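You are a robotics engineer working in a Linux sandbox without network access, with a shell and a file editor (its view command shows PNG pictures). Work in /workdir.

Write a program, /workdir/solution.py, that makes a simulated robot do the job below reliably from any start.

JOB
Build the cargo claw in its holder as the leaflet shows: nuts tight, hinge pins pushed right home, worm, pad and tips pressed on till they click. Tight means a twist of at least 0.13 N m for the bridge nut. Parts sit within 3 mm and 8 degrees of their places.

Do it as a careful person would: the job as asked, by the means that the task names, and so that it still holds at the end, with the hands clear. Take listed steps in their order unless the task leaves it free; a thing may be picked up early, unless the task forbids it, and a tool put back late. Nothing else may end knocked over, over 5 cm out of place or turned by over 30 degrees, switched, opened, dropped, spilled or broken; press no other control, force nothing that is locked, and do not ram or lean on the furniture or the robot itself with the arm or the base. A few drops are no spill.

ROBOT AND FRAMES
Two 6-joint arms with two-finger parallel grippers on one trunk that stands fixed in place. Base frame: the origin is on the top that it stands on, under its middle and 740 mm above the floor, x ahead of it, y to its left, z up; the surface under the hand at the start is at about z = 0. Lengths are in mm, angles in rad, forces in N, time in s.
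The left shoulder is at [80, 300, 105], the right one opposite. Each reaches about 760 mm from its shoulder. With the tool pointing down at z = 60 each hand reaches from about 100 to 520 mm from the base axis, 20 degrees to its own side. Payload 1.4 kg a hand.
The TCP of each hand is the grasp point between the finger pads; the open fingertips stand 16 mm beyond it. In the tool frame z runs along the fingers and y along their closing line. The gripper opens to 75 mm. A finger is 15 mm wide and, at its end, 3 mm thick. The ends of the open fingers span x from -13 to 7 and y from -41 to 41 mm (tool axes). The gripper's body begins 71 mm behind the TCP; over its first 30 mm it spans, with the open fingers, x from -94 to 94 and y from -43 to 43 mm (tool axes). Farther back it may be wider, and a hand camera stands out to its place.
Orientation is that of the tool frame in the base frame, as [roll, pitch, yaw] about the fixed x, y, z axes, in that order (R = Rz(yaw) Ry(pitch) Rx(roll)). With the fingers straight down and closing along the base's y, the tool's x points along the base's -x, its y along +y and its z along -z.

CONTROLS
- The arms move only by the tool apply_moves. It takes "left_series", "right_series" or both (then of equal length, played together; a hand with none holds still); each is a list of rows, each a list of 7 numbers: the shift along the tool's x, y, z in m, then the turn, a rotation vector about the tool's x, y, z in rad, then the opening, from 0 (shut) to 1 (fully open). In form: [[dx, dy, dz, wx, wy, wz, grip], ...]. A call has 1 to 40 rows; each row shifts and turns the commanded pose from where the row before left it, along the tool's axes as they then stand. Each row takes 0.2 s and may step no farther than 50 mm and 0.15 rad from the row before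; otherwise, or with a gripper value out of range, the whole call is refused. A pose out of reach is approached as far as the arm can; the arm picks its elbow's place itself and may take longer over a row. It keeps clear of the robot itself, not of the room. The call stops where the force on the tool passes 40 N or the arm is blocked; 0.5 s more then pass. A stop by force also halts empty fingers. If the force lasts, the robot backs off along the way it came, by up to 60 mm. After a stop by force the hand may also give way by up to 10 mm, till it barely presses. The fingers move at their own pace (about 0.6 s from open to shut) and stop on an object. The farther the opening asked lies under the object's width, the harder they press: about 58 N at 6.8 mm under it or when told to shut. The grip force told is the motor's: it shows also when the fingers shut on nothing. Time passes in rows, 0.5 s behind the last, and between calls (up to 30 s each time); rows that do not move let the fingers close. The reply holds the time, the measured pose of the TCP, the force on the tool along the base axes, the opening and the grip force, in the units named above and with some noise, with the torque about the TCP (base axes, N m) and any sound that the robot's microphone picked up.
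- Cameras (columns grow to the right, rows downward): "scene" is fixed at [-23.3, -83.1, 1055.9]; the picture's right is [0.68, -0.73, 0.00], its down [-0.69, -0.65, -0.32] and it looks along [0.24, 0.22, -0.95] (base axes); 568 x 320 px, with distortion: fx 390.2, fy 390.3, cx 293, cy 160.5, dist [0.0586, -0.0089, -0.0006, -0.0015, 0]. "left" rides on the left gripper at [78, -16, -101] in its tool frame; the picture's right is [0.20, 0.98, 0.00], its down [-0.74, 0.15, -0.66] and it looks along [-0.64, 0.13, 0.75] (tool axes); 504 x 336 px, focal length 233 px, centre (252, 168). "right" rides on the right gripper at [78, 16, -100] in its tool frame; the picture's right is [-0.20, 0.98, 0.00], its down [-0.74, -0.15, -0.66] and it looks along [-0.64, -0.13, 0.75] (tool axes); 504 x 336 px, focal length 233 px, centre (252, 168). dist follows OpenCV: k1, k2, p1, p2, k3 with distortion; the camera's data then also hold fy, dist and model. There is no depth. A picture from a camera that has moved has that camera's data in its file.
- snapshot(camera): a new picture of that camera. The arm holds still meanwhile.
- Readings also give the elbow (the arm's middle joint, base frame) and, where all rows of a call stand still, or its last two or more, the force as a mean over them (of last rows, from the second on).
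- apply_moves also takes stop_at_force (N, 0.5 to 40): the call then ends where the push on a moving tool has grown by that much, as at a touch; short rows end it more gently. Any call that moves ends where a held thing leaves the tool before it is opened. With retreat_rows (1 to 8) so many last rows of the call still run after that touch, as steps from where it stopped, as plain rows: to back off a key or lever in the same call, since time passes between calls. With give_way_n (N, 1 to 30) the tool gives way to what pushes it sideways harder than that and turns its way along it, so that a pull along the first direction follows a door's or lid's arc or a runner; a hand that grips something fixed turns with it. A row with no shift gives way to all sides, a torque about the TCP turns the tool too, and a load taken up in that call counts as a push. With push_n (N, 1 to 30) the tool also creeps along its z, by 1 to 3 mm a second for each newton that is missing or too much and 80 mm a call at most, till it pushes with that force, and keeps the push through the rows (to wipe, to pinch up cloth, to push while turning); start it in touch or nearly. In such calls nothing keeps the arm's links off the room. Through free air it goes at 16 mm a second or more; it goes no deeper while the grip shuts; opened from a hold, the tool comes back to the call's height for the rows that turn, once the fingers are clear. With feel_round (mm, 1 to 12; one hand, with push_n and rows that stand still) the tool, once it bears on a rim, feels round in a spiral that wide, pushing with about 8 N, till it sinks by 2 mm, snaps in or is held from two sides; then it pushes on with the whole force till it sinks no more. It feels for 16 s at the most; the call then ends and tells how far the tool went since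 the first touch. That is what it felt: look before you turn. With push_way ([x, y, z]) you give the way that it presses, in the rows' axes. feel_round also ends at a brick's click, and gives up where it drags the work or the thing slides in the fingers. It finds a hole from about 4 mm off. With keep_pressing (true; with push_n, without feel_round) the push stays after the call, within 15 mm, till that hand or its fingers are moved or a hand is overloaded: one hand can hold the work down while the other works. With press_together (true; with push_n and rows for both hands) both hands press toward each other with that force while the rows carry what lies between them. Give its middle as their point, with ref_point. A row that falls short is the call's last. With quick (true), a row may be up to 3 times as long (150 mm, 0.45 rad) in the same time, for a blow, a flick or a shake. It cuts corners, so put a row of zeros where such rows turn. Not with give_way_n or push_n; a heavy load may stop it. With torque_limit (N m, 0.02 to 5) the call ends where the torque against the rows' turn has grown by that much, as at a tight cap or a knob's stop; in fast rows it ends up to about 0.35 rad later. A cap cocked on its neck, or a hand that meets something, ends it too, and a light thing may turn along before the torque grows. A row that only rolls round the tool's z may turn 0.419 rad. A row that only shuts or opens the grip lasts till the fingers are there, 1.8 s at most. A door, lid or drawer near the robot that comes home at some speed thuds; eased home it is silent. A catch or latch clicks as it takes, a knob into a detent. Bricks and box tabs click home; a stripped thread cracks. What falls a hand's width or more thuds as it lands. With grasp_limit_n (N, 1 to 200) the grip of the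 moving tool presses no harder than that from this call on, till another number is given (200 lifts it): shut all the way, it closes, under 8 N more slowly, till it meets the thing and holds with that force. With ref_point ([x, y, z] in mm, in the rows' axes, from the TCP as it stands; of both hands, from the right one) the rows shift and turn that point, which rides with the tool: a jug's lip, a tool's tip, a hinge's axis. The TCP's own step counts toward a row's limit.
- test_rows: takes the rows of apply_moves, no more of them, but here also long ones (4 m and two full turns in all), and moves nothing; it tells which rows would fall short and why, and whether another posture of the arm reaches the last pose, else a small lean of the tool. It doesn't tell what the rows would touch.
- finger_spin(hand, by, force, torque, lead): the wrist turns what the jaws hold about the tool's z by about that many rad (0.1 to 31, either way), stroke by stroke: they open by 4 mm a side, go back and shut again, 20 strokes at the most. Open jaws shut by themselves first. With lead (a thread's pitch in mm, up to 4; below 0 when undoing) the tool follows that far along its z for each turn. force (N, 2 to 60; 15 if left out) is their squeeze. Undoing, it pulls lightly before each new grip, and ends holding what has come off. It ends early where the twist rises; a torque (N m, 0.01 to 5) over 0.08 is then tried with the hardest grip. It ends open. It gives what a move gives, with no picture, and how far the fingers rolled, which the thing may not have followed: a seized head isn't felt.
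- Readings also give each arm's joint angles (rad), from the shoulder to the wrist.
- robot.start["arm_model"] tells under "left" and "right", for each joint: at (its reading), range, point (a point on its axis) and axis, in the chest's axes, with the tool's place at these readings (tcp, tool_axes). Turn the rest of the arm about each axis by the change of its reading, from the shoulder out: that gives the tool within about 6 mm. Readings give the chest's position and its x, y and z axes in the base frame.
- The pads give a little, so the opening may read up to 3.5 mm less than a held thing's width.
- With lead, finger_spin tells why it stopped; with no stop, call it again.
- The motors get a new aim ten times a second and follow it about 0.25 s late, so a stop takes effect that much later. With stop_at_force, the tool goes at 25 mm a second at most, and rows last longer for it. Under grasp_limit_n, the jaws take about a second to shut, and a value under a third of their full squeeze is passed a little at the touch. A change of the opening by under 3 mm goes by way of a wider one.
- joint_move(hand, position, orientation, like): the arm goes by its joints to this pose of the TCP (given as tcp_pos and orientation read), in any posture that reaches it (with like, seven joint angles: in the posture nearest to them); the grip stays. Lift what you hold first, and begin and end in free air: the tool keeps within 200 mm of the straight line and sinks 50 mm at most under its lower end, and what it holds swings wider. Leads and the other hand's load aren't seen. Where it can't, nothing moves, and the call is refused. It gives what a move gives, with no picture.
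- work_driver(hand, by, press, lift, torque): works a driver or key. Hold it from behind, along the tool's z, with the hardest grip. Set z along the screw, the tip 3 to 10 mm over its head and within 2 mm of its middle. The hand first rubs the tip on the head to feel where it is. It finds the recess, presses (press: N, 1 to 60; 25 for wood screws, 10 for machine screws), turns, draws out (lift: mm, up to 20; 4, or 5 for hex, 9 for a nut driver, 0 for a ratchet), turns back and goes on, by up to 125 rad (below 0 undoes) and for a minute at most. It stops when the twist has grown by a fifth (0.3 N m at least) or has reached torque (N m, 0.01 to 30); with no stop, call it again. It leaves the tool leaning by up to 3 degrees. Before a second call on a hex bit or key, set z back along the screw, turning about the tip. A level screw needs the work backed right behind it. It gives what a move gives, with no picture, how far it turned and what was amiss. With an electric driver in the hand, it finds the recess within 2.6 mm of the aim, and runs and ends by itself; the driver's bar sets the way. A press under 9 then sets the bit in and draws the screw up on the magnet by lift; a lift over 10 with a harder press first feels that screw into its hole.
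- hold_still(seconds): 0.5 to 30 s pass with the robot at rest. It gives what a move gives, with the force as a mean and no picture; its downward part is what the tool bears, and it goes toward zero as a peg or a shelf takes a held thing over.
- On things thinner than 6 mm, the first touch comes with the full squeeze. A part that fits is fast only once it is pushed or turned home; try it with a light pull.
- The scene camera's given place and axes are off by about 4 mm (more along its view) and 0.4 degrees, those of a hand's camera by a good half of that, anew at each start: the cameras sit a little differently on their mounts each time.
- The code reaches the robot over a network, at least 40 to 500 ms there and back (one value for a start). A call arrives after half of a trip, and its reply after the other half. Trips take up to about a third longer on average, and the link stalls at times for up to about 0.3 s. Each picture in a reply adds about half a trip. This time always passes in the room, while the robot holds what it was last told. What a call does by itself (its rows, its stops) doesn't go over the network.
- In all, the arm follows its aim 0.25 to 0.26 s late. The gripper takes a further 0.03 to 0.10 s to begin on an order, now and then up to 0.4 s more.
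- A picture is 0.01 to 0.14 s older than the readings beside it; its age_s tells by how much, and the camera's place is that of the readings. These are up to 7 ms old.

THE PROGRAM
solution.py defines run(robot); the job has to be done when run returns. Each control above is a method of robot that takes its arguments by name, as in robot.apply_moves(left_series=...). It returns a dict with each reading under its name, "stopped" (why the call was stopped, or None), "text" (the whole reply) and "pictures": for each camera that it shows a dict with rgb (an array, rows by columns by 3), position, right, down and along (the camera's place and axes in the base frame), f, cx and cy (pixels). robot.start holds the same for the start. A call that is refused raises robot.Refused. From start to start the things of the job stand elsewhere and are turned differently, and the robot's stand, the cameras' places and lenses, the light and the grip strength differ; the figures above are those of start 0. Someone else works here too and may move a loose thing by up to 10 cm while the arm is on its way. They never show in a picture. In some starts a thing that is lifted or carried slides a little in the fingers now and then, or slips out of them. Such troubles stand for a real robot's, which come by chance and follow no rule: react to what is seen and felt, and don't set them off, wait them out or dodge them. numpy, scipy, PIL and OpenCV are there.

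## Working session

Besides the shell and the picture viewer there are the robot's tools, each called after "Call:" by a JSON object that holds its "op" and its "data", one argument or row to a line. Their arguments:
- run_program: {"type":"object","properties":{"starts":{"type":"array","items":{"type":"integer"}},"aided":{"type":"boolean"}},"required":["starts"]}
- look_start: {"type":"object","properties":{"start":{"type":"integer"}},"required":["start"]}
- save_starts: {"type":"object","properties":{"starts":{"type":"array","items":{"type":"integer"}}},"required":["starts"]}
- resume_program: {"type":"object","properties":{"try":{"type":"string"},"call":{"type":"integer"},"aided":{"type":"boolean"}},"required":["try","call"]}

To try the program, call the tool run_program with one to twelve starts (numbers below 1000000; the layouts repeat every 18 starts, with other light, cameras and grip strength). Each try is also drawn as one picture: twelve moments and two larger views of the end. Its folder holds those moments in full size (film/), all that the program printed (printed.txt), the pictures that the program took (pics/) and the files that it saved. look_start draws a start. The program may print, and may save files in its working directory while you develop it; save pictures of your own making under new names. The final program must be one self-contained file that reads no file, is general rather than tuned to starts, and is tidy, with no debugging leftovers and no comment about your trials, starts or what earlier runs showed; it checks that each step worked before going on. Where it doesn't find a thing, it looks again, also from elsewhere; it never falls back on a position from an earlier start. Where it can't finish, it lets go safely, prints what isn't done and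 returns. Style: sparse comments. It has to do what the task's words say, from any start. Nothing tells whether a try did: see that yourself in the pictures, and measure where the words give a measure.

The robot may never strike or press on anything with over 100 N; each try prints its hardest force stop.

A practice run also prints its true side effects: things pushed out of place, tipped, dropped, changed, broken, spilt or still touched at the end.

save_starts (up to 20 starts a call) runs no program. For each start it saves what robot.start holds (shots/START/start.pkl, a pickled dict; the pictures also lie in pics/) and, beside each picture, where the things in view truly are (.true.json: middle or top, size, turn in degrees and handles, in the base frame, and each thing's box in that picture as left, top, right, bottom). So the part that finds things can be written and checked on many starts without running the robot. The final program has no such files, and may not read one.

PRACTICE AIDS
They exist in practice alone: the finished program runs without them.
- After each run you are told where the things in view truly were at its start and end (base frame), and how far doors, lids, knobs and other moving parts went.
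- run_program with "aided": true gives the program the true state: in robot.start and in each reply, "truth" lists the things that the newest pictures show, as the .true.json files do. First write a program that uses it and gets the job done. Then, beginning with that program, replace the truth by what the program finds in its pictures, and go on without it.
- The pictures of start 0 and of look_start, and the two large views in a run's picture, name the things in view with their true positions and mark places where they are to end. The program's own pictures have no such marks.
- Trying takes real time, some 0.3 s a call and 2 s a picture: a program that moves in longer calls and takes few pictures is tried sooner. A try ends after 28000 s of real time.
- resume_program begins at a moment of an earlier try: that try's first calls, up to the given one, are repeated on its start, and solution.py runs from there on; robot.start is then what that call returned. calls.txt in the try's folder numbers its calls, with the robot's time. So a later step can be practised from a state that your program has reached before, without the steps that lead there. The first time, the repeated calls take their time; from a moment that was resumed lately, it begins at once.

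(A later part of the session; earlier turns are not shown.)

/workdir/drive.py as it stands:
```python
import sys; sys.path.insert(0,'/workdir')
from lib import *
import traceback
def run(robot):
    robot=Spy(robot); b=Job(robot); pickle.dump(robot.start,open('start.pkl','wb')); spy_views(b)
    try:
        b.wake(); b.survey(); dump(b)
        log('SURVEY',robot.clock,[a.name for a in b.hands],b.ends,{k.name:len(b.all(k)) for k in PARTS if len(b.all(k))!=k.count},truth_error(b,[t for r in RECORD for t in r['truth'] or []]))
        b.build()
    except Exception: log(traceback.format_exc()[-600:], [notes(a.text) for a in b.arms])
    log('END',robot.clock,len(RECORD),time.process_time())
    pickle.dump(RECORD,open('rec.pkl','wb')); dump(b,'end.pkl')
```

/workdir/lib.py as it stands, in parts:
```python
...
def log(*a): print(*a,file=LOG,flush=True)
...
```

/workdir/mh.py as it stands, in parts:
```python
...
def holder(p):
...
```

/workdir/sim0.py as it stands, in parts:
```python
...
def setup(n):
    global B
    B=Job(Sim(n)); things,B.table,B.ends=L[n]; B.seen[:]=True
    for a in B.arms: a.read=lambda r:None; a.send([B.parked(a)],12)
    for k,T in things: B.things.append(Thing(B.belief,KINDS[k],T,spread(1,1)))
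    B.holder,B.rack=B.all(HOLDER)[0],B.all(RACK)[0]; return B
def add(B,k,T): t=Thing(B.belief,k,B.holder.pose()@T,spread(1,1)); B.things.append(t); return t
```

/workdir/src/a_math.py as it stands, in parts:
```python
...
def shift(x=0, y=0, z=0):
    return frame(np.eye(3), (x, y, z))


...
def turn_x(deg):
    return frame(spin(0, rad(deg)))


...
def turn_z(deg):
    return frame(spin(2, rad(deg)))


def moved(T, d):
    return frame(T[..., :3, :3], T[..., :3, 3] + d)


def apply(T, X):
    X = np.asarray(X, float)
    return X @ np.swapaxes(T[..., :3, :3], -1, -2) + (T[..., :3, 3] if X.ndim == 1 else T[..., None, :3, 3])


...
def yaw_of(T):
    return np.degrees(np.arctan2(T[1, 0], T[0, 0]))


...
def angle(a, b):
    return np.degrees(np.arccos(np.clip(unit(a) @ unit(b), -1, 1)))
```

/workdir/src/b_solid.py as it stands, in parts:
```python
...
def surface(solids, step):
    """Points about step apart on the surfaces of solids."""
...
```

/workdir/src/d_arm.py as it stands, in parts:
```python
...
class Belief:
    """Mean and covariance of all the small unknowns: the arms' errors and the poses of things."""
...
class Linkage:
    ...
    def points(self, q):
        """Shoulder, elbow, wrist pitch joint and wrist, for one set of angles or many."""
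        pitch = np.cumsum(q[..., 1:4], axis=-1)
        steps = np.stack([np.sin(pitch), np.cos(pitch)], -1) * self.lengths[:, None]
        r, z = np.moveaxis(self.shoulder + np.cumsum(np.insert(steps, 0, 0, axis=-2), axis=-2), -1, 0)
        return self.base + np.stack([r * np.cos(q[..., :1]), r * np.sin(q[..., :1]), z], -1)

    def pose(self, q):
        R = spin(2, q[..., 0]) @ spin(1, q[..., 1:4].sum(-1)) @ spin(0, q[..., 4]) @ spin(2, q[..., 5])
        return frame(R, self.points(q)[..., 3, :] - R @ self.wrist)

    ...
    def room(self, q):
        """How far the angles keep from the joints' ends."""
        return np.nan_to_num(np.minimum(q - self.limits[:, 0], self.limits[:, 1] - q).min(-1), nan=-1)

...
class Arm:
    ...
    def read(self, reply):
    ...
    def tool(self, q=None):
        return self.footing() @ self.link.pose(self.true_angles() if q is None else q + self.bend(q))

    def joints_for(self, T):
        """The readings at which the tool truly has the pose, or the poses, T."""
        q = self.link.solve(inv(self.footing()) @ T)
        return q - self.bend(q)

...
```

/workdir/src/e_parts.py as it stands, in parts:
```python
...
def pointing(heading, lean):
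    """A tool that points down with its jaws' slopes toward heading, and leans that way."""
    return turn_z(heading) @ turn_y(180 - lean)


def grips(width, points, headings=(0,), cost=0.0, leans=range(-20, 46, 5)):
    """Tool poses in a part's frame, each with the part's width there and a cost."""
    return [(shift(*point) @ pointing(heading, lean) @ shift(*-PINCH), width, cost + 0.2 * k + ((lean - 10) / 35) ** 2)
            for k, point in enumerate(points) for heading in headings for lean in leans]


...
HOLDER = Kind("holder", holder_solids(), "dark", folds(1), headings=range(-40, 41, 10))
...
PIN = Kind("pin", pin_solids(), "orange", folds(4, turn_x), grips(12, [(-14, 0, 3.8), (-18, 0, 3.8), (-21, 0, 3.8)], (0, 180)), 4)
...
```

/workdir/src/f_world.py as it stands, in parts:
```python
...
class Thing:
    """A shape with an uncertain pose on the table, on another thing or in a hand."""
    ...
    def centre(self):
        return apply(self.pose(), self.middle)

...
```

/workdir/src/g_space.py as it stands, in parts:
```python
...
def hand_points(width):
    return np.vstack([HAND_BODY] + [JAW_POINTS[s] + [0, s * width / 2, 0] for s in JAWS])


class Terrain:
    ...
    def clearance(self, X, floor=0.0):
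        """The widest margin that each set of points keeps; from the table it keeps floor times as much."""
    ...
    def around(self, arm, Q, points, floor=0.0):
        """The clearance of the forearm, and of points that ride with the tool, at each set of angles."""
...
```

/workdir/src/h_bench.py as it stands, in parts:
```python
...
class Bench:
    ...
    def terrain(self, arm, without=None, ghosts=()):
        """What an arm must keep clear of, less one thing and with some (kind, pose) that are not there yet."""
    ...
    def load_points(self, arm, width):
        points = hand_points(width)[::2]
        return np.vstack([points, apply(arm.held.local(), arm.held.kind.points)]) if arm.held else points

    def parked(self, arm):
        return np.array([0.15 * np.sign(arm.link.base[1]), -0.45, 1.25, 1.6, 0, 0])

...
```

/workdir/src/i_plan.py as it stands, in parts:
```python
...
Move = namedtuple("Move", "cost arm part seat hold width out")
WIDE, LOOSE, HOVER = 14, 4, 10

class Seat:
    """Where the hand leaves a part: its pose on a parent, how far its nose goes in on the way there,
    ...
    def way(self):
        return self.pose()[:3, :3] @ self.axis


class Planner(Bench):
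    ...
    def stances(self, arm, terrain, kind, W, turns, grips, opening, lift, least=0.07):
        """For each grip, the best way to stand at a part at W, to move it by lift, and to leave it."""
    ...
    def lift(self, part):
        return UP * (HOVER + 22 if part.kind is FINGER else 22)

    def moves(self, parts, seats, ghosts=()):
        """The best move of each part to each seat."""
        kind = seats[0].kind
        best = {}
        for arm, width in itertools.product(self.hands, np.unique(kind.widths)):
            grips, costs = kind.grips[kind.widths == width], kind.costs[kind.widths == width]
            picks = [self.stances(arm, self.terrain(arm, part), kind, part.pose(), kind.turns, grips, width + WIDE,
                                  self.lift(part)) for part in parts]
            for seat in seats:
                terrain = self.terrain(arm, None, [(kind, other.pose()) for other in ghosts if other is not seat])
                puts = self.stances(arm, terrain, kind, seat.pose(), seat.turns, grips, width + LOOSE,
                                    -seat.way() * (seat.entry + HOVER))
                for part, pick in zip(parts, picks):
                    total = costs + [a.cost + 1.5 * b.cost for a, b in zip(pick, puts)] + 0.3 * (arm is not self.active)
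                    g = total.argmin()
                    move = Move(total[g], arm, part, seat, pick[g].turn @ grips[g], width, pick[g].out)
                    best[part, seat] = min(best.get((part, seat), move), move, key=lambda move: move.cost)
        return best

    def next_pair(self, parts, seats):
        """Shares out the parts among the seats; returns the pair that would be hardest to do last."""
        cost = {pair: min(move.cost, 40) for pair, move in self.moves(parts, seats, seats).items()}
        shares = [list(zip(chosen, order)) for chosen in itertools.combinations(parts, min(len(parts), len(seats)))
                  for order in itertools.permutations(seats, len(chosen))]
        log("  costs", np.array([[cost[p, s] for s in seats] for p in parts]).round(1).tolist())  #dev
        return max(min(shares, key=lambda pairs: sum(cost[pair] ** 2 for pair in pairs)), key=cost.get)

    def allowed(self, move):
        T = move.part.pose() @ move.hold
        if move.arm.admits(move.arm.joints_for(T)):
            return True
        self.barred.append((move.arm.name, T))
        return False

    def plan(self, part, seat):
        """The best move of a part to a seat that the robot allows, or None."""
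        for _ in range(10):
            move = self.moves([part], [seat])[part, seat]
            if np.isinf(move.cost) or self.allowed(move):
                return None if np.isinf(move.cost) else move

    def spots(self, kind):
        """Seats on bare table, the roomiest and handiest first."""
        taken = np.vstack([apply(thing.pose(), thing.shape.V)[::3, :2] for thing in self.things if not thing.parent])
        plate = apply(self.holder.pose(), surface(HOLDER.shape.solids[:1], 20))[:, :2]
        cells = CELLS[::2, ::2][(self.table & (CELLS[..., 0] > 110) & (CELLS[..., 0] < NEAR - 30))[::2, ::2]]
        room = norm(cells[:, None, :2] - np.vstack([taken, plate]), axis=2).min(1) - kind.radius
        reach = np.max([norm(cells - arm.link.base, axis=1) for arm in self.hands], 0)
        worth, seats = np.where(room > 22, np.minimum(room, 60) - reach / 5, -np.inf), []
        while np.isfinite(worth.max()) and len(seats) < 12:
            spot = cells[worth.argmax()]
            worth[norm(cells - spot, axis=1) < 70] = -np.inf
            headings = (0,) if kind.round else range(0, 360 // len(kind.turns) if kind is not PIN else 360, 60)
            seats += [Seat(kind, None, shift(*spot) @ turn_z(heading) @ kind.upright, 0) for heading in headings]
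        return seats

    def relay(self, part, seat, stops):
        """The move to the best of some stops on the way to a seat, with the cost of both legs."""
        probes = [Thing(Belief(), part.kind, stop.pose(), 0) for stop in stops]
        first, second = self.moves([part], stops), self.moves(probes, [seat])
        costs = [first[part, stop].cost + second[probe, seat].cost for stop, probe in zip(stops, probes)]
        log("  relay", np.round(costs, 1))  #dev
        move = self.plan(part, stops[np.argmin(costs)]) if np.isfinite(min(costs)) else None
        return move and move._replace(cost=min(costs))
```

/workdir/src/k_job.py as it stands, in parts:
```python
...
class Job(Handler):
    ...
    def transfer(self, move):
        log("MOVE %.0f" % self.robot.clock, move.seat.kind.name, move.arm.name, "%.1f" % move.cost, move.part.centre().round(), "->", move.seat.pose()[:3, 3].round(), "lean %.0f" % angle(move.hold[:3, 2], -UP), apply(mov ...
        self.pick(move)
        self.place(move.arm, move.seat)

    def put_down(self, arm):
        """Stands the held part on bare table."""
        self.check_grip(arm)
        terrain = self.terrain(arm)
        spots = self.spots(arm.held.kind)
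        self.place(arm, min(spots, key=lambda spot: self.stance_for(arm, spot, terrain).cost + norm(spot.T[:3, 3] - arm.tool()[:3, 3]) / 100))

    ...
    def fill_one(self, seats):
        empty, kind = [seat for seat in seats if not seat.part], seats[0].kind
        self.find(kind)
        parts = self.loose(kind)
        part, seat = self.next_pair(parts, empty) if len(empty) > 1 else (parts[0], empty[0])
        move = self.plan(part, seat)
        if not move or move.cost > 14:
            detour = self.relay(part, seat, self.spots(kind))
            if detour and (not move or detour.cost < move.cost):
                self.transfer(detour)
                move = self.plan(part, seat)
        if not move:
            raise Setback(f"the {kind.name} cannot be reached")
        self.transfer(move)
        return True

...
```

```bash
cd /workdir; cat sim0.py p2.py
```

```text
"setup(n): planner with a perfect arm on layout n"
import sys; _a=sys.argv; sys.argv=['x','0']
exec(open('/workdir/fake.py').read().split("for n in map")[0]); sys.argv=_a
def setup(n):
    global B
    B=Job(Sim(n)); things,B.table,B.ends=L[n]; B.seen[:]=True
    for a in B.arms: a.read=lambda r:None; a.send([B.parked(a)],12)
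    for k,T in things: B.things.append(Thing(B.belief,KINDS[k],T,spread(1,1)))
    B.holder,B.rack=B.all(HOLDER)[0],B.all(RACK)[0]; return B
def add(B,k,T): t=Thing(B.belief,k,B.holder.pose()@T,spread(1,1)); B.things.append(t); return t
from sim0 import *
from scipy.spatial import cKDTree
BODY=surface([(box(-94, 6, -43, 43, -84, -71), "jaw"), (rod(33, -205, -78, -44), "jaw"),(box(70, 102, -33, 33, -125, -93), "jaw"), (box(-16, 80, -22, 22, -138, -116), "jaw")], 4)
def hp(w): return np.vstack([BODY]+[JAW_POINTS[s]+[0,s*w/2,0] for s in JAWS])
for n in (0,4,13,5,7,2):
    B=setup(n); H=B.holder.pose()
    S=[(apply(H@c@shift(HINGE[0],0,51.6),V),m) for c in CLEVISES for V,m in FINGER.shape.solids+placed(shift(5,0,91),[])]
    tree=cKDTree(surface(S,1.5))
    for k in (0,1,2,3):
      W=H@CLEVISES[k]@shift(HINGE[0],-12.9,HINGE[2])@turn_z(90); res=[]
      for a in B.arms:
        for hd in (0,180):
          for ln in np.arange(-20,60,2.5):
            for roll in (-6.5,-4,0,4,6.5):
              for x in (-14,-19,-22):
                G=turn_x(roll)@shift(x,0,3.8)@pointing(hd,ln)@shift(*-PINCH)
                room=a.link.room(a.joints_for(np.array([W@shift(-b)@G for b in (0,27)]))).min()
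                if room>0.03:
                    c=min(tree.query(apply(W@shift(-b)@G,hp(w)),distance_upper_bound=12)[0].min() for b,w in ((0,16),(25,12)))
                    res.append((min(c,12),room,a.name,hd,ln,roll,x))
      res.sort(key=lambda r:-min(r[0]/60,r[1]))
      print(n,int(H[1,3]),'k%d'%k,' | '.join('c%.1f r%.2f %s %d ln%.0f ro%.1f x%d'%r for r in res[:1]+[r for r in res if r[2:4]!=res[0][2:4]][:1]))
```

```bash
cd /workdir; cat > p3.py <<'EOF'
from sim0 import *
rolls = np.array([turn @ turn_x(deg) for turn in PIN.turns for deg in (0, -4, 4, -6.5, 6.5)])
for n in map(int,sys.argv[1].split(',')):
    B=setup(n); H=B.holder
    for t in list(B.things):
        if t.kind not in (HOLDER,RACK,PIN): B.things.remove(t)
    for c in CLEVISES: add(B,FINGER,c@shift(HINGE[0],0,51.6)).parent=None
    for x in (-STUD,STUD): add(B,NUT,shift(x,0,88.3))
    add(B,BRIDGE,shift(z=77)); add(B,PAD,shift(z=88.5))
    seats=[Seat(PIN, H, clevis @ shift(HINGE[0], -12.9, HINGE[2]) @ turn_z(90), 22.5, (5, 10, 15), way=(1, 0, 0), nose=(22.5, 0, 0), turns=rolls) for clevis in CLEVISES]
    for k,seat in enumerate(seats):
        o=[]
        for a in B.arms:
            t=B.terrain(a,None,[(PIN,s.pose()) for s in seats if s is not seat])
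            st=B.stances(a,t,PIN,seat.pose(),seat.turns,PIN.grips,12+LOOSE,-seat.way()*(32.5),float(sys.argv[2]))
            c=np.array([s.cost for s in st])
            for hd in (0,1):
                m=(PIN.grips[:,1,1]>0)==(hd==0); ok=np.isfinite(c)&m
                if ok.any():
                    g=np.argmin(np.where(ok,c,99)); G=PIN.grips[g]
                    o.append('%s%d n%d c%.1f ln%.0f x%.0f'%(a.name[0],180*hd,ok.sum(),c[g],angle(G[:3,2],-UP),apply(G,PINCH)[0]))
        print(n,int(H.pose()[1,3]),'k%d'%k,' | '.join(o))
EOF
python p3.py 0,13,5,7,2,1,3,4 0.07 > /tmp/a & python p3.py 0,13,5,7,2,1,3,4 0.03 > /tmp/b; wait; cat /tmp/a; echo; cat /tmp/b
```

```text
0 133 k0 l180 n11 c1.7 ln0 x-21
0 133 k1 l180 n22 c1.3 ln10 x-21
0 133 k2 l0 n12 c1.6 ln35 x-18 | r0 n5 c2.4 ln20 x-21 | r180 n15 c1.8 ln5 x-21
0 133 k3 l0 n11 c2.1 ln35 x-21 | l180 n22 c1.6 ln0 x-14 | r0 n12 c1.1 ln40 x-21
13 32 k0 l180 n8 c2.3 ln10 x-21
13 32 k1 l0 n2 c2.9 ln30 x-21 | l180 n22 c0.8 ln5 x-18 | r180 n1 c5.0 ln15 x-21
13 32 k2 l0 n11 c1.2 ln35 x-18 | r180 n22 c1.3 ln0 x-21
13 32 k3 r0 n11 c1.2 ln35 x-18
5 -18 k0 l180 n4 c4.5 ln10 x-18
5 -18 k1 l0 n8 c1.8 ln35 x-18 | l180 n22 c1.3 ln0 x-18 | r180 n6 c1.5 ln10 x-21
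5 -18 k2 l0 n11 c1.2 ln35 x-18 | r180 n22 c1.3 ln0 x-21
5 -18 k3 r0 n11 c1.2 ln35 x-18
7 -73 k0 r180 n11 c2.8 ln0 x-21
7 -73 k1 l0 n11 c1.6 ln35 x-18 | l180 n22 c1.3 ln5 x-18 | r180 n10 c1.3 ln10 x-21
7 -73 k2 l0 n11 c1.2 ln40 x-14 | r0 n3 c2.8 ln30 x-21 | r180 n22 c1.3 ln0 x-21
7 -73 k3 r0 n11 c1.3 ln35 x-18
2 -168 k0 r180 n18 c1.8 ln0 x-21
2 -168 k1 l0 n18 c1.6 ln35 x-21 | l180 n33 c1.5 ln10 x-18 | r180 n21 c1.3 ln10 x-21
2 -168 k2 l0 n11 c1.3 ln45 x-14 | r0 n11 c1.6 ln35 x-18 | r180 n22 c1.3 ln10 x-18
2 -168 k3 r0 n11 c1.3 ln35 x-18
1 -367 k0 r180 n16 c1.6 ln0 x-21
1 -367 k1 r0 n1 c5.4 ln15 x-21 | r180 n22 c1.3 ln10 x-21
1 -367 k2 r0 n1 c6.1 ln40 x-18 | r180 n7 c4.4 ln10 x-14
1 -367 k3 r0 n11 c1.6 ln35 x-21 | r180 n22 c1.2 ln5 x-18
3 -17 k0 l180 n8 c2.3 ln10 x-21 | r0 n4 c5.1 ln40 x-21 | r180 n17 c2.3 ln15 x-14
3 -17 k1 l0 n11 c1.6 ln35 x-18 | l180 n22 c0.9 ln5 x-18 | r180 n7 c1.2 ln5 x-18
3 -17 k2 l0 n11 c1.2 ln35 x-18 | r180 n22 c1.3 ln0 x-21
3 -17 k3 r0 n11 c1.2 ln35 x-18
4 83 k0 l180 n10 c1.9 ln0 x-21
4 83 k1 l180 n22 c1.3 ln5 x-21
4 83 k2 l0 n11 c1.2 ln35 x-18 | r0 n2 c3.6 ln20 x-21 | r180 n20 c1.4 ln0 x-21
4 83 k3 l0 n2 c5.3 ln40 x-21 | l180 n22 c1.7 ln5 x-18 | r0 n15 c1.2 ln35 x-21

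0 133 k0 l180 n12 c1.7 ln0 x-21
0 133 k1 l0 n1 c6.4 ln35 x-14 | l180 n22 c1.3 ln10 x-21
0 133 k2 l0 n12 c1.6 ln35 x-18 | r0 n5 c2.4 ln20 x-21 | r180 n22 c1.8 ln5 x-21
0 133 k3 l0 n11 c2.1 ln35 x-21 | l180 n22 c1.6 ln0 x-14 | r0 n12 c1.1 ln40 x-21
13 32 k0 l180 n10 c2.3 ln10 x-21
13 32 k1 l0 n6 c2.9 ln30 x-21 | l180 n22 c0.8 ln5 x-18 | r180 n2 c5.0 ln15 x-21
13 32 k2 l0 n11 c1.2 ln35 x-18 | r180 n22 c1.3 ln0 x-21
13 32 k3 l180 n10 c2.5 ln10 x-21 | r0 n15 c1.2 ln35 x-18
5 -18 k0 l180 n4 c4.5 ln10 x-18
5 -18 k1 l0 n11 c1.8 ln35 x-18 | l180 n22 c1.3 ln0 x-18 | r180 n8 c1.5 ln10 x-21
5 -18 k2 l0 n11 c1.2 ln35 x-18 | r0 n3 c3.2 ln30 x-21 | r180 n22 c1.3 ln0 x-21
5 -18 k3 r0 n11 c1.2 ln35 x-18
7 -73 k0 r180 n18 c2.8 ln0 x-21
7 -73 k1 l0 n11 c1.6 ln35 x-18 | l180 n22 c1.3 ln5 x-18 | r180 n13 c1.3 ln10 x-21
7 -73 k2 l0 n11 c1.2 ln40 x-14 | r0 n5 c2.3 ln35 x-18 | r180 n22 c1.3 ln0 x-21
7 -73 k3 r0 n11 c1.3 ln35 x-18
2 -168 k0 r180 n18 c1.8 ln0 x-21
2 -168 k1 l0 n18 c1.6 ln35 x-21 | l180 n33 c1.5 ln10 x-18 | r180 n25 c1.3 ln10 x-21
2 -168 k2 l0 n11 c1.3 ln45 x-14 | r0 n11 c1.6 ln35 x-18 | r180 n22 c1.3 ln10 x-18
2 -168 k3 r0 n11 c1.3 ln35 x-18
1 -367 k0 r180 n16 c1.6 ln0 x-21
1 -367 k1 r0 n1 c5.0 ln15 x-21 | r180 n22 c1.3 ln10 x-21
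1 -367 k2 r0 n1 c6.1 ln40 x-18 | r180 n8 c4.4 ln10 x-14
1 -367 k3 r0 n11 c1.6 ln35 x-21 | r180 n22 c1.2 ln5 x-18
3 -17 k0 l180 n9 c2.3 ln10 x-21 | r0 n9 c5.1 ln40 x-21 | r180 n21 c2.3 ln15 x-14
3 -17 k1 l0 n11 c1.6 ln35 x-18 | l180 n22 c0.9 ln5 x-18 | r180 n9 c1.2 ln5 x-18
3 -17 k2 l0 n11 c1.2 ln35 x-18 | r180 n22 c1.3 ln0 x-21
3 -17 k3 l180 n4 c3.0 ln10 x-21 | r0 n12 c1.2 ln35 x-18
4 83 k0 l180 n10 c1.9 ln0 x-21
4 83 k1 l180 n22 c1.3 ln5 x-21
4 83 k2 l0 n11 c1.2 ln35 x-18 | r0 n3 c3.6 ln20 x-21 | r180 n22 c1.4 ln0 x-21
4 83 k3 l0 n6 c5.3 ln40 x-21 | l180 n22 c1.7 ln5 x-18 | r0 n17 c1.2 ln35 x-21
```

```bash
cd /workdir; cat > p4.py <<'EOF'
from sim0 import *
for n in map(int,sys.argv[1].split(',')):
    B=setup(n); H=B.holder
    for t in list(B.things):
        if t.kind not in (HOLDER,RACK,PIN): B.things.remove(t)
    for c in CLEVISES: add(B,FINGER,c@shift(HINGE[0],0,51.6)).parent=None
    for p in B.all(PIN):
        o=[]
        for a in B.arms:
            st=B.stances(a,B.terrain(a,p),PIN,p.pose(),PIN.turns,PIN.grips,12+WIDE,22*UP)
            c=np.array([s.cost for s in st])
            for hd in (0,1):
                m=(PIN.grips[:,1,1]>0)==(hd==0); ok=np.isfinite(c)&m
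                if ok.any():
                    ln=[round(-np.degrees(np.arctan2(G[0,2],-G[2,2]))*(1 if hd else -1)) for G in PIN.grips[ok]]
                    o.append('%s%d n%d c%.1f ln%d..%d'%(a.name[0],180*hd,ok.sum(),c[ok].min(),min(ln),max(ln)))
        print(n,p.centre().round(),round(yaw_of(p.pose())),' | '.join(o))
EOF
python p4.py 0,13,5,7,2,1,3,4
```

```text
0 [138. 213.   6.] 6 l0 n16 c3.5 ln-20..10
0 [152. 367.   6.] 28 
0 [228. 326.   6.] -14 l0 n11 c1.8 ln-20..-5
0 [219. 480.   6.] 21 l0 n42 c0.6 ln-20..45
13 [340. 166.   6.] 2 l0 n42 c0.5 ln-20..45 | r0 n15 c0.8 ln25..45 | r180 n7 c1.8 ln-20..-10
13 [175. 220.   6.] -22 l0 n1 c4.4 ln-20..-20
13 [145. 134.   6.] 23 l0 n20 c0.6 ln-20..10 | l180 n33 c0.6 ln-15..35 | r0 n13 c0.8 ln-10..10
13 [236. 331.   6.] 22 l0 n12 c1.6 ln-20..-5
5 [171. 250.   6.] 14 
5 [267. 279.   6.] 8 l0 n20 c0.7 ln-20..10
5 [163.  81.   6.] 4 l0 n16 c0.8 ln-20..5 | l180 n17 c0.9 ln-5..20 | r0 n16 c0.9 ln-20..5 | r180 n17 c1.1 ln0..25
5 [255.  92.   6.] 36 l0 n42 c1.2 ln-20..45 | l180 n38 c1.4 ln-20..40 | r0 n33 c1.2 ln-5..45
7 [247. 298.   6.] 9 l0 n15 c1.5 ln-20..0
7 [144. 170.   6.] -19 l0 n42 c2.4 ln-20..45 | r0 n19 c1.0 ln-20..10 | r180 n21 c0.9 ln15..45
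7 [217. 168.   6.] 28 l0 n42 c0.6 ln-20..45 | l180 n27 c0.9 ln-20..20 | r0 n27 c0.6 ln5..45
7 [136.   5.   6.] 4 l0 n4 c0.9 ln-20..-15 | l180 n7 c1.6 ln15..35 | r0 n4 c0.9 ln-20..-15 | r180 n5 c2.0 ln15..25
2 [131.  22.   6.] -35 l0 n39 c0.8 ln-20..45 | r0 n18 c1.1 ln-20..5 | r180 n18 c0.7 ln20..45
2 [223. 112.   6.] -12 l0 n42 c0.5 ln-20..45 | r0 n42 c0.7 ln-20..45 | r180 n35 c0.7 ln-20..35
2 [160. -79.   6.] 11 l0 n30 c0.6 ln-20..25 | l180 n29 c0.7 ln0..45 | r0 n42 c0.5 ln-20..45 | r180 n17 c1.0 ln-20..5
2 [ 195. -140.    6.] -22 l0 n22 c0.6 ln5..40 | r0 n24 c0.7 ln5..45 | r180 n17 c0.8 ln-20..5
1 [ 146. -108.    6.] 10 l0 n27 c0.7 ln-20..20 | l180 n24 c0.7 ln10..45 | r0 n42 c0.6 ln-20..45 | r180 n18 c0.7 ln-20..5
1 [ 220. -102.    6.] 23 l0 n39 c0.7 ln-20..40 | l180 n42 c0.8 ln-20..45 | r0 n42 c0.5 ln-20..45
1 [ 152. -178.    6.] -20 l0 n14 c0.8 ln5..25 | r0 n36 c0.9 ln-20..35 | r180 n29 c1.3 ln-20..25
1 [ 216. -179.    6.] -8 l0 n24 c1.0 ln10..45 | l180 n15 c1.6 ln-15..5 | r0 n42 c0.7 ln-20..45 | r180 n12 c2.6 ln-20..-5
3 [207. 347.   6.] -16 l0 n8 c2.3 ln-20..-10
3 [115. 147.   6.] 25 l0 n23 c0.8 ln-20..15 | l180 n34 c0.6 ln-15..40 | r0 n12 c0.8 ln-5..10
3 [219. 163.   6.] 0 l0 n42 c0.6 ln-20..45 | l180 n7 c2.3 ln-20..-10 | r0 n27 c0.8 ln5..45 | r180 n18 c0.8 ln-15..10
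3 [279. 223.   6.] 0 l0 n34 c0.8 ln-20..35
4 [210. 397.   6.] 14 l0 n12 c1.5 ln-20..-5
4 [289. 331.   6.] -9 l0 n31 c0.6 ln-20..30
4 [241. 226.   6.] -12 l0 n17 c1.0 ln-20..5
4 [339. 263.   6.] 0 l0 n42 c0.5 ln-20..45
```

```bash
cd /workdir; cat > p5.py <<'EOF'
from sim0 import *
for n,xy in ((0,(152,367)),(5,(171,250)),(13,(175,220))):
    B=setup(n); a=B.arms[0]
    p=min(B.all(PIN),key=lambda t:norm(t.centre()[:2]-xy)); t=B.terrain(a,p)
    print(n,p.centre().round(),round(yaw_of(p.pose())), a.link.limits.T.round(2))
    for hd in (0,180):
        for ln in range(-45,46,10):
            T=p.pose()@shift(-14,0,3.8)@pointing(hd,ln)@shift(*-PINCH)
            Q=a.joints_for(np.array([T,moved(T,22*UP)])); r=a.link.room(Q)
            if r.min()>-0.3: print('  ',hd,ln,Q[0].round(2),r.round(2),t.around(a,Q,hand_points(26)[::2]) if np.isfinite(Q).all() else '')
EOF
python p5.py
```

```text
0 [152. 367.   6.] 28 [[-3.02 -1.54  0.12 -1.3  -1.54 -2.06]
 [ 2.58  2.06  2.81  1.78  1.54  2.06]]
   0 -45 [ 0.57  0.45  1.95  1.5  -0.05  0.05] [0.27 0.19] [ 0. 10.]
   0 -35 [ 0.58  0.27  2.04  1.42 -0.05  0.07] [0.36 0.26] [20. 20.]
   0 -25 [ 0.58  0.07  2.14  1.35 -0.04  0.08] [0.43 0.33] [ 0. 10.]
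   0 -15 [ 0.6  -0.13  2.23  1.29 -0.03  0.1 ] [0.49 0.38] [0. 0.]
   0 -5 [ 0.62 -0.35  2.32  1.24 -0.01  0.12] [0.5  0.43] [0. 0.]
   0 5 [ 0.64 -0.59  2.4   1.21  0.01  0.15] [0.41 0.46] [0. 0.]
   0 15 [ 0.69 -0.84  2.48  1.22  0.05  0.19] [0.33 0.42] [0. 0.]
   0 25 [ 0.79 -1.12  2.55  1.27  0.12  0.27] [0.27 0.36] [0. 0.]
   0 35 [ 1.05 -1.39  2.59  1.37  0.31  0.48] [0.15 0.2 ] [0. 0.]
   0 45 [ 2.02 -1.26  2.61  1.72  0.79  1.51] [0.05 0.  ] [0. 0.]
   180 -45 [-2.93 -0.16  2.71  1.33  0.2  -0.2 ] [0.09 0.09] [0. 0.]
   180 -35 [-3.04 -0.58  2.72  1.56  0.22 -0.33] [-0.02 -0.02] [0. 0.]
   180 -15 [ 1.78 -1.27  2.6   1.71  0.25 -1.86] [0.07 0.01] [0. 0.]
5 [171. 250.   6.] 14 [[-3.02 -1.54  0.12 -1.3  -1.54 -2.06]
 [ 2.58  2.06  2.81  1.78  1.54  2.06]]
   0 -45 [-0.06  0.43  1.99  1.47  0.21 -0.22] [0.31 0.22] [0. 5.]
   0 -35 [-0.08  0.24  2.07  1.39  0.19 -0.27] [0.39 0.29] [ 5. 20.]
   0 -25 [-0.12  0.05  2.16  1.32  0.15 -0.33] [0.45 0.35] [ 0. 10.]
   0 -15 [-0.17 -0.15  2.24  1.27  0.1  -0.4 ] [0.51 0.4 ] [0.  2.5]
   0 -5 [-0.25 -0.35  2.32  1.23  0.04 -0.49] [0.5  0.44] [0. 0.]
   0 5 [-0.36 -0.55  2.39  1.21 -0.05 -0.61] [0.42 0.46] [0. 0.]
   0 15 [-0.54 -0.74  2.45  1.22 -0.19 -0.76] [0.36 0.45] [0. 0.]
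   0 25 [-0.8  -0.88  2.5   1.26 -0.38 -1.  ] [0.31 0.4 ] [0. 0.]
   0 35 [-1.16 -0.89  2.53  1.36 -0.61 -1.37] [0.28 0.33] [0. 0.]
   0 45 [-1.54 -0.71  2.55  1.49 -0.77 -1.87] [0.19 0.18] [0. 0.]
   180 -45 [-2.14 -0.04  2.57  1.22 -0.51  0.59] [0.24 0.28] [0. 0.]
   180 -35 [-2.01 -0.35  2.59  1.29 -0.46  0.79] [0.22 0.28] [0. 0.]
   180 -25 [-1.8  -0.62  2.58  1.36 -0.39  1.06] [0.23 0.29] [0. 0.]
   180 -15 [-1.48 -0.8   2.56  1.4  -0.26  1.41] [0.26 0.27] [0. 0.]
   180 -5 [-1.1  -0.84  2.51  1.42 -0.09  1.8 ] [0.26 0.26] [0. 0.]
   180 5 [-0.75 -0.74  2.46  1.45  0.07  2.15] [-0.09 -0.09] [0. 0.]
13 [175. 220.   6.] -22 [[-3.02 -1.54  0.12 -1.3  -1.54 -2.06]
 [ 2.58  2.06  2.81  1.78  1.54  2.06]]
   0 -45 [-0.51  0.52  1.83  1.55  0.08 -0.08] [0.23 0.15] [ 0. 20.]
   0 -35 [-0.51  0.35  1.93  1.45  0.07 -0.1 ] [0.33 0.24] [20. 20.]
   0 -25 [-0.53  0.16  2.03  1.36  0.06 -0.12] [0.42 0.32] [10. 20.]
   0 -15 [-0.54 -0.03  2.13  1.27  0.04 -0.15] [0.51 0.4 ] [ 0. 10.]
   0 -5 [-0.57 -0.23  2.24  1.2   0.01 -0.17] [0.58 0.47] [0. 0.]
   0 5 [-0.6  -0.45  2.34  1.14 -0.02 -0.21] [0.48 0.53] [0. 0.]
   0 15 [-0.66 -0.68  2.44  1.1  -0.07 -0.26] [0.38 0.46] [0. 0.]
   0 25 [-0.75 -0.93  2.53  1.1  -0.15 -0.33] [0.29 0.38] [0. 0.]
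   0 35 [-0.93 -1.19  2.6   1.16 -0.3  -0.45] [0.21 0.3 ] [0. 0.]
   0 45 [-1.29 -1.39  2.65  1.29 -0.59 -0.73] [0.15 0.2 ] [0. 0.]
   180 -45 [-2.82 -0.33  2.78  1.33 -0.48  0.55] [0.04 0.1 ] [0. 0.]
   180 -35 [-2.49 -0.83  2.74  1.55 -0.52  0.95] [0.07 0.09] [0. 0.]
   180 -25 [-1.84 -1.17  2.67  1.56 -0.44  1.7 ] [0.14 0.14] [0. 0.]
   180 -15 [-1.21 -1.14  2.61  1.47 -0.19  2.34] [-0.28 -0.28] [0. 0.]
```

```bash
cd /workdir; python - <<'EOF'
def sub(path, a, b, n=1):
    s=open(path).read(); assert a in s, (path,a); open(path,'w').write(s.replace(a,b) if n==0 else s.replace(a,b,n))
sub('src/e_parts.py','leans=range(-20, 46, 5)','leans=range(-35, 46, 5)')
p='src/i_plan.py'
s=open(p).read()
a=s.index('    def moves(self'); b=s.index('    def next_pair')
s=s[:a]+'''    def moves(self, parts, seats, ghosts=()):
        """The best move of each part to each seat, with room left for parts in the seats called ghosts."""
        kind, best = seats[0].kind, {}
        for arm in self.hands:
            plain = self.terrain(arm)
            for width in np.unique(kind.widths):
                grips, costs = kind.grips[kind.widths == width], kind.costs[kind.widths == width]
                picks = [self.stances(arm, self.terrain(arm, part) if part in self.things else plain, kind, part.pose(),
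                                      kind.turns, grips, width + WIDE, self.lift(part)) for part in parts]
                used = np.flatnonzero(np.isfinite([[stance.cost for stance in pick] for pick in picks]).any(0))
                for seat in seats if len(used) else ():
                    others = [(kind, other.pose()) for other in ghosts if other is not seat]
                    puts = self.stances(arm, self.terrain(arm, None, others) if others else plain, kind, seat.pose(), seat.turns,
                                        grips[used], width + LOOSE, -seat.way() * (seat.entry + HOVER))
                    for (part, pick), (g, put) in itertools.product(zip(parts, picks), zip(used, puts)):
                        cost = costs[g] + pick[g].cost + 1.5 * put.cost + 0.3 * (arm is not self.active)
                        if cost < best.get((part, seat), NO_MOVE).cost:
                            best[part, seat] = Move(cost, arm, part, seat, pick[g].turn @ grips[g], width, pick[g].out)
        return {pair: best.get(pair, NO_MOVE) for pair in itertools.product(parts, seats)}

'''+s[b:]
s=s.replace('''WIDE, LOOSE''','''NO_MOVE = Move(np.inf, *[None] * 6)
WIDE, LOOSE''',1)
a=s.index('    def plan(self')
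s=s[:a]+'''    def plan(self, part, seat):
        """The best move of a part to a seat that the robot allows."""
        for _ in range(10):
            move = self.moves([part], [seat])[part, seat]
            if move is NO_MOVE or self.allowed(move):
                return move
        return NO_MOVE

    def spots(self, kind):
        """For a few places on bare table, the roomiest and handiest first, a seat for each heading."""
        taken = np.vstack([apply(thing.pose(), thing.shape.V)[::3, :2] for thing in self.things if not thing.parent])
        plate = apply(self.holder.pose(), surface(HOLDER.shape.solids[:1], 20))[:, :2]
        cells = CELLS[::2, ::2][(self.table & (CELLS[..., 0] > 110) & (CELLS[..., 0] < NEAR - 30))[::2, ::2]]
        room = norm(cells[:, None, :2] - np.vstack([taken, plate]), axis=2).min(1) - kind.radius
        reach = np.array([norm(cells - arm.link.base, axis=1) for arm in self.hands])
        worth = np.where((room > 22) & (reach.min(0) > 170), np.minimum(room, 60) - reach.max(0) / 5, -np.inf)
        headings = (0,) if kind.round else range(0, 360 // (1 if kind is PIN else len(kind.turns)), 30)
        for _ in range(8):
            if np.isfinite(worth.max()):
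                spot = cells[worth.argmax()]
                worth[norm(cells - spot, axis=1) < 90] = -np.inf
                yield [Seat(kind, None, shift(*spot) @ turn_z(heading) @ kind.upright, 0) for heading in headings]

    def relay(self, part, seat):
        """The move to the best stop on the table on the way to a seat, with the cost of both legs."""
        best = np.inf, None
        for k, stops in enumerate(self.spots(part.kind)):
            first = self.moves([part], stops)
            stops = [stop for stop in stops if first[part, stop] is not NO_MOVE]
            probes = [Thing(Belief(), part.kind, stop.pose(), 0) for stop in stops]
            second = self.moves(probes, [seat]) if stops else {}
            costs = [(first[part, stop].cost + second[probe, seat].cost, stop) for stop, probe in zip(stops, probes)]
            best = min([best, *costs], key=lambda pair: pair[0])
            log("  relay", np.round([c for c, _ in costs], 1))  #dev
            if best[0] < 9 + 3 * k:
                break
        move = self.plan(part, best[1]) if best[1] else NO_MOVE
        return move if move is NO_MOVE else move._replace(cost=best[0])
'''
open(p,'w').write(s)
p='src/k_job.py'
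sub(p,'''        if not move or move.cost > 14:
            detour = self.relay(part, seat, self.spots(kind))
            if detour and (not move or detour.cost < move.cost):
                self.transfer(detour)
                move = self.plan(part, seat)
        if not move:
''','''        if move.cost > 12 and (detour := self.relay(part, seat)).cost < move.cost:
            self.transfer(detour)
            move = self.plan(part, seat)
        if move is NO_MOVE:
''')
sub(p,"spots = self.spots(arm.held.kind)","spots = sum(self.spots(arm.held.kind), [])")
EOF
(timeout 570 python fake.py 13,5 2>&1 | cut -c1-130 > /tmp/f13) & timeout 570 python fake.py 0,1 2>&1 | cut -c1-130 > /tmp/f0; wait; cat /tmp/f0 /tmp/f13 | grep -E "=====|pin|tip|SETB|clock|Error"
```

```text
===== 0
MOVE 560 pin left 8.1 [138. 213.   6.] -> [185. -75.   6.] lean 5 [-14.    0.    3.8] [ 0.    0.   17.65]
MOVE 599 pin left 3.7 [186. -74.   6.] -> [367. 157.  64.] lean 0 [-21.    0.    3.8] [ 0.   0.  17.2]
MOVE 664 pin left 8.7 [152. 367.   6.] -> [185. -75.   6.] lean 30 [-14.    0.    3.8] [ 0.    0.   18.15]
MOVE 709 pin left 2.6 [184. -76.   6.] -> [302. 175.  64.] lean 5 [-14.    0.    3.8] [ 0.    0.   17.65]
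MOVE 765 pin left 8.6 [228. 326.   6.] -> [125.   5.   6.] lean 10 [-14.    0.    3.8] [ 0.    0.   17.72]
MOVE 804 pin left 4.6 [125.   6.   6.] -> [349.  92.  64.] lean 35 [-18.    0.    3.8] [ 0.    0.   19.21]
MOVE 851 pin left 5.1 [219. 480.   6.] -> [284. 110.  64.] lean 35 [-18.    0.    3.8] [ 0.    0.   19.21]
MOVE 898 tip left 4.2 [323. -55.  10.] -> [289. 170. 143.] lean 20 [ 0.  0. 11.] [ 0.    0.   25.49]
MOVE 938 tip left 4.0 [ 326. -218.   10.] -> [361.  97. 143.] lean 35 [-0.  0. 11.] [ 0.    0.   26.01]
MOVE 983 tip left 4.0 [ 407. -158.   10.] -> [289.  98. 143.] lean 30 [ 0.  0. 11.] [ 0.   0.  25.9]
MOVE 1031 tip left 3.9 [283. -24.  10.] -> [362. 170. 143.] lean 20 [ 0.  0. 11.] [ 0.    0.   25.49]
clock 1072.900000000002 cpu 65.22853493690491
===== 1
SETBACK there is no free way
SETBACK there is no free way
SETBACK there is no free way
SETBACK there is no free way
SETBACK there is no free way
SETBACK there is no free way
clock 293.1999999999998 cpu 37.72621750831604
===== 13
MOVE 606 pin left 9.7 [175. 220.   6.] -> [ 225. -135.    6.] lean 30 [-14.    0.    3.8] [ 0.    0.   18.15]
MOVE 648 pin left 4.7 [ 224. -136.    6.] -> [367.  56.  64.] lean 10 [-21.    0.    3.8] [ 0.    0.   18.05]
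MOVE 725 pin left 7.5 [236. 331.   6.] -> [125. -95.   6.] lean 20 [-14.    0.    3.8] [ 0.    0.   18.04]
MOVE 767 pin right 4.0 [124. -95.   6.] -> [349.  -9.  64.] lean 35 [-18.    0.    3.8] [ 0.    0.   19.21]
MOVE 822 pin left 3.5 [340. 166.   6.] -> [284.  10.  64.] lean 35 [-18.    0.    3.8] [ 0.    0.   19.21]
MOVE 875 pin left 2.1 [145. 134.   6.] -> [302.  75.  64.] lean 5 [-18.    0.    3.8] [ 0.    0.   17.65]
MOVE 926 tip right 4.2 [ 520. -238.   10.] -> [361.  -3. 143.] lean 30 [ 0.  0. 11.] [ 0.   0.  25.9]
MOVE 979 tip right 3.9 [ 318. -110.   10.] -> [289.  69. 143.] lean 30 [ 0.  0. 11.] [ 0.   0.  25.9]
MOVE 1021 tip right 3.9 [ 438. -175.   10.] -> [361.  69. 143.] lean 30 [ 0.  0. 11.] [ 0.   0.  25.9]
MOVE 1064 tip right 3.0 [490. -83.  10.] -> [289.  -3. 143.] lean 25 [ 0.  0. 11.] [ 0.    0.   25.72]
clock 1107.300000000003 cpu 61.1134147644043
===== 5
MOVE 621 pin left 13.6 [171. 250.   6.] -> [205. 165.   6.] lean 30 [-14.    0.    3.8] [ 0.    0.   18.15]
MOVE 654 pin left 7.7 [204. 165.   6.] -> [367.   5.  64.] lean 10 [-18.    0.    3.8] [ 0.    0.   18.05]
MOVE 706 pin left 5.9 [267. 279.   6.] -> [125. -15.   6.] lean 5 [-14.    0.    3.8] [ 0.    0.   17.48]
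MOVE 752 pin left 3.1 [125. -14.   6.] -> [284. -41.  64.] lean 35 [-18.    0.    3.8] [ 0.    0.   19.21]
MOVE 798 pin right 4.9 [255.  92.   6.] -> [349. -60.  64.] lean 35 [-18.    0.    3.8] [ 0.    0.   19.21]
MOVE 865 pin left 3.3 [163.  81.   6.] -> [302.  24.  64.] lean 0 [-14.    0.    3.8] [ 0.   0.  17.2]
MOVE 921 tip right 4.3 [ 408. -141.   10.] -> [362. -54. 143.] lean 30 [ 0.  0. 11.] [ 0.   0.  25.9]
MOVE 971 tip right 4.0 [ 304. -216.   10.] -> [290.  18. 143.] lean 30 [ 0. -0. 11.] [ 0.   0.  25.9]
MOVE 1010 tip right 4.0 [ 280. -398.   10.] -> [290. -54. 143.] lean 15 [ 0.  0. 11.] [ 0.    0.   25.19]
MOVE 1054 tip right 3.9 [ 400. -218.   10.] -> [362.  18. 143.] lean 30 [ 0.  0. 11.] [ 0.   0.  25.9]
clock 1096.8000000000027 cpu 56.56478309631348
```

```bash
cd /workdir; grep -A22 "===== 1$" /tmp/f0 | head -24; timeout 200 python fake.py 1 "  carry" "  travel" 2>&1 | cut -c1-170 | grep -B6 -A3 -m1 SETBACK
```

```text
===== 1
MOVE 5 servo right 4.2 [ 103. -516.   22.] -> [ 326. -367.   27.] lean 20 [ 0.  10.1 35.5] [ 0.    0.   24.99]
MOVE 47 worm right 2.5 [ 384. -634.   16.] -> [ 326. -367.   52.] lean 20 [-0.  0. 13.] [ 0.    0.   35.49]
MOVE 88 bush right 3.5 [ 173. -606.    5.] -> [ 326. -367.   73.] lean 10 [0.  0.  9.5] [ 0.   0.  16.4]
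MOVE 130 bridge right 3.6 [ 298. -531.    9.] -> [ 326. -367.   77.] lean 10 [0.  0.  9.8] [ 0.    0.   24.05]
  costs [[2.5, 2.5], [2.5, 2.4]]
MOVE 170 nut right 2.5 [ 207. -559.    7.] -> [ 299. -367.   93.] lean 15 [ 0.  0. 12.] [ 0.    0.   18.24]
MOVE 211 nut right 2.4 [ 236. -632.    7.] -> [ 353. -367.   93.] lean 20 [ 0. -0. 12.] [ 0.    0.   18.54]
sweep ('right', np.float64(1.6), 228, 5)
sweep ('right', np.float64(1.6), 228, 5)
MOVE 251 pad right 3.6 [ 340. -729.    8.] -> [ 326. -367.   88.] lean 20 [ 0.  0. 10.] [ 0.    0.   22.49]
  costs [[2.8, 40.0, 40.0, 2.7], [2.8, 40.0, 40.0, 2.7], [3.4, 40.0, 40.0, 3.1], [4.3, 40.0, 40.0, 3.9]]
MOVE 290 finger left 8.7 [ 389. -115.   60.] -> [125.   5.   0.] lean 25 [11.  0. 42.] [-28.07  12.5   65.89]
SETBACK there is no free way
  costs [[3.1, 40.0, 40.0, 3.0], [3.1, 40.0, 40.0, 3.0], [3.7, 40.0, 40.0, 3.4], [4.6, 40.0, 40.0, 4.2]]
MOVE 293 finger left 8.7 [ 389. -115.   60.] -> [125.   5.   0.] lean 25 [11.  0. 42.] [-28.07  12.5   65.89]
SETBACK there is no free way
  costs [[3.1, 40.0, 40.0, 3.0], [3.1, 40.0, 40.0, 3.0], [3.7, 40.0, 40.0, 3.4], [4.6, 40.0, 40.0, 4.2]]
MOVE 293 finger left 8.7 [ 389. -115.   60.] -> [125.   5.   0.] lean 25 [11.  0. 42.] [-28.07  12.5   65.89]
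SETBACK there is no free way
  costs [[3.1, 40.0, 40.0, 3.0], [3.1, 40.0, 40.0, 3.0], [3.7, 40.0, 40.0, 3.4], [4.6, 40.0, 40.0, 4.2]]
MOVE 293 finger left 8.7 [ 389. -115.   60.] -> [125.   5.   0.] lean 25 [11.  0. 42.] [-28.07  12.5   65.89]
SETBACK there is no free way
  travel right [10.0, 10.0]
  carry 2.0 [-0.25 -0.18  1.71  1.24  0.    0.01] [ 5.  5. 10. 10. 20. 20. 20. 20. 20. 20.] [ 0.    0.   22.49]
  travel right [5.0, 10.0]
  costs [[2.8, 40.0, 40.0, 2.7], [2.8, 40.0, 40.0, 2.7], [3.4, 40.0, 40.0, 3.1], [4.3, 40.0, 40.0, 3.9]]
MOVE 290 finger left 8.7 [ 389. -115.   60.] -> [125.   5.   0.] lean 25 [11.  0. 42.] [-28.07  12.5   65.89]
  travel right [10.0]
SETBACK there is no free way
  costs [[3.1, 40.0, 40.0, 3.0], [3.1, 40.0, 40.0, 3.0], [3.7, 40.0, 40.0, 3.4], [4.6, 40.0, 40.0, 4.2]]
MOVE 293 finger left 8.7 [ 389. -115.   60.] -> [125.   5.   0.] lean 25 [11.  0. 42.] [-28.07  12.5   65.89]
SETBACK there is no free way
```

```bash
cd /workdir; cat > p6.py <<'EOF'
from sim0 import *
B=setup(1); H=B.holder
for t in list(B.things):
    if t.kind in (SERVO,WORM,BUSH,BRIDGE,NUT,PAD): B.things.remove(t)
p=min(B.all(FINGER),key=lambda t:norm(t.centre()[:2]-(389,-115)))
seat=Seat(FINGER, H, CLEVISES[1] @ shift(HINGE[0], 0, 51.6), 22)
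print([ (t.kind.name,t.centre().round()) for t in B.things if t.kind in (RACK,FINGER)])
for s in (1,2):
  seat=Seat(FINGER, H, CLEVISES[s] @ shift(HINGE[0], 0, 51.6), 22)
  m=B.relay(p,seat); a=m.arm; print(m.cost,a.name,m.out,m.seat.T[:3,3])
  t=B.terrain(a); q=a.joints_for(moved(p.pose()@m.hold,m.out)); print(q,a.link.room(q),t.around(a,q[None],B.load_points(a,26),3),t.around(a,q[None],B.load_points(a,26)))
  Q=np.linspace(q,np.r_[q[0],-0.2,1.1,1.6,q[4:]],20); print(t.around(a,Q,B.load_points(a,26),3))
EOF
python p6.py
```

```text
[('finger', array([ 342., -221.,   60.])), ('finger', array([ 366., -168.,   60.])), ('finger', array([ 389., -115.,   60.])), ('finger', array([413., -62.,  60.])), ('rack', array([ 379., -142.,   12.]))]
6.92487019335761 left [ 0.    0.   76.01] [225.  25.   0.]
[-0.96  0.73  0.59  1.24 -0.3  -0.45] 0.4728201638891759 [10.] [10.]
[10. 20. 20. 20. 20. 20. 20. 20. 20. 20. 20. 20. 20. 20. 20.  5.  0.  0.  0.  0.]
6.948816430241098 left [ 0.    0.   76.01] [225.  25.   0.]
[-0.96  0.73  0.59  1.24 -0.3  -0.45] 0.4728201638891759 [10.] [10.]
[10. 20. 20. 20. 20. 20. 20. 20. 20. 20. 20. 20. 20. 20. 20.  5.  0.  0.  0.  0.]
```

```bash
cd /workdir; cat >> p6.py <<'EOF'
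q=Q[-1]; X=apply(a.tool(q),B.load_points(a,26)); c=t.clearance(X[:,None],3); print(X[c==0][:5], a.tool(q)[:3,3], a.link.points(q))
o=B.arms[1]; print(o.tool(B.parked(o))[:3,3], o.link.points(B.parked(o)), B.ends)
EOF
python p6.py | tail -16
```

```text
[('finger', array([ 342., -221.,   60.])), ('finger', array([ 366., -168.,   60.])), ('finger', array([ 389., -115.,   60.])), ('finger', array([413., -62.,  60.])), ('rack', array([ 379., -142.,   12.]))]
6.92487019335761 left [ 0.    0.   76.01] [225.  25.   0.]
[-0.96  0.73  0.59  1.24 -0.3  -0.45] 0.4728201638891759 [10.] [10.]
[10. 20. 20. 20. 20. 20. 20. 20. 20. 20. 20. 20. 20. 20. 20.  5.  0.  0.  0.  0.]
6.948816430241098 left [ 0.    0.   76.01] [225.  25.   0.]
[-0.96  0.73  0.59  1.24 -0.3  -0.45] 0.4728201638891759 [10.] [10.]
[10. 20. 20. 20. 20. 20. 20. 20. 20. 20. 20. 20. 20. 20. 20.  5.  0.  0.  0.  0.]
[] [246.49  95.12 302.55] [[ 71.52 283.75 105.2 ]
 [ 41.3  326.64 364.02]
 [155.11 165.09 520.83]
 [180.59 128.91 461.59]]
[ 275.15 -332.65  308.16] [[  79.78 -302.89  105.2 ]
 [ -33.78 -285.73  342.97]
 [ 145.18 -312.77  518.76]
 [ 194.6  -320.24  464.2 ]] [-982, 333]
```

```bash
cd /workdir; sed -i 's/things,B.table,B.ends=L\[n\];/things,B.table,e=L[n]; B.ends=[min(e[0],-430),max(e[1],430)];/' fake.py sim0.py; cp drive.py solution.py; (nohup sh -c 'timeout 3000 python fake.py 1,2,3,4,6,7,8,9,10,11,12,14,15,16,17 > /tmp/fall 2>&1' >/dev/null 2>&1 &) ; sleep 1
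```

```text
(no output)
```

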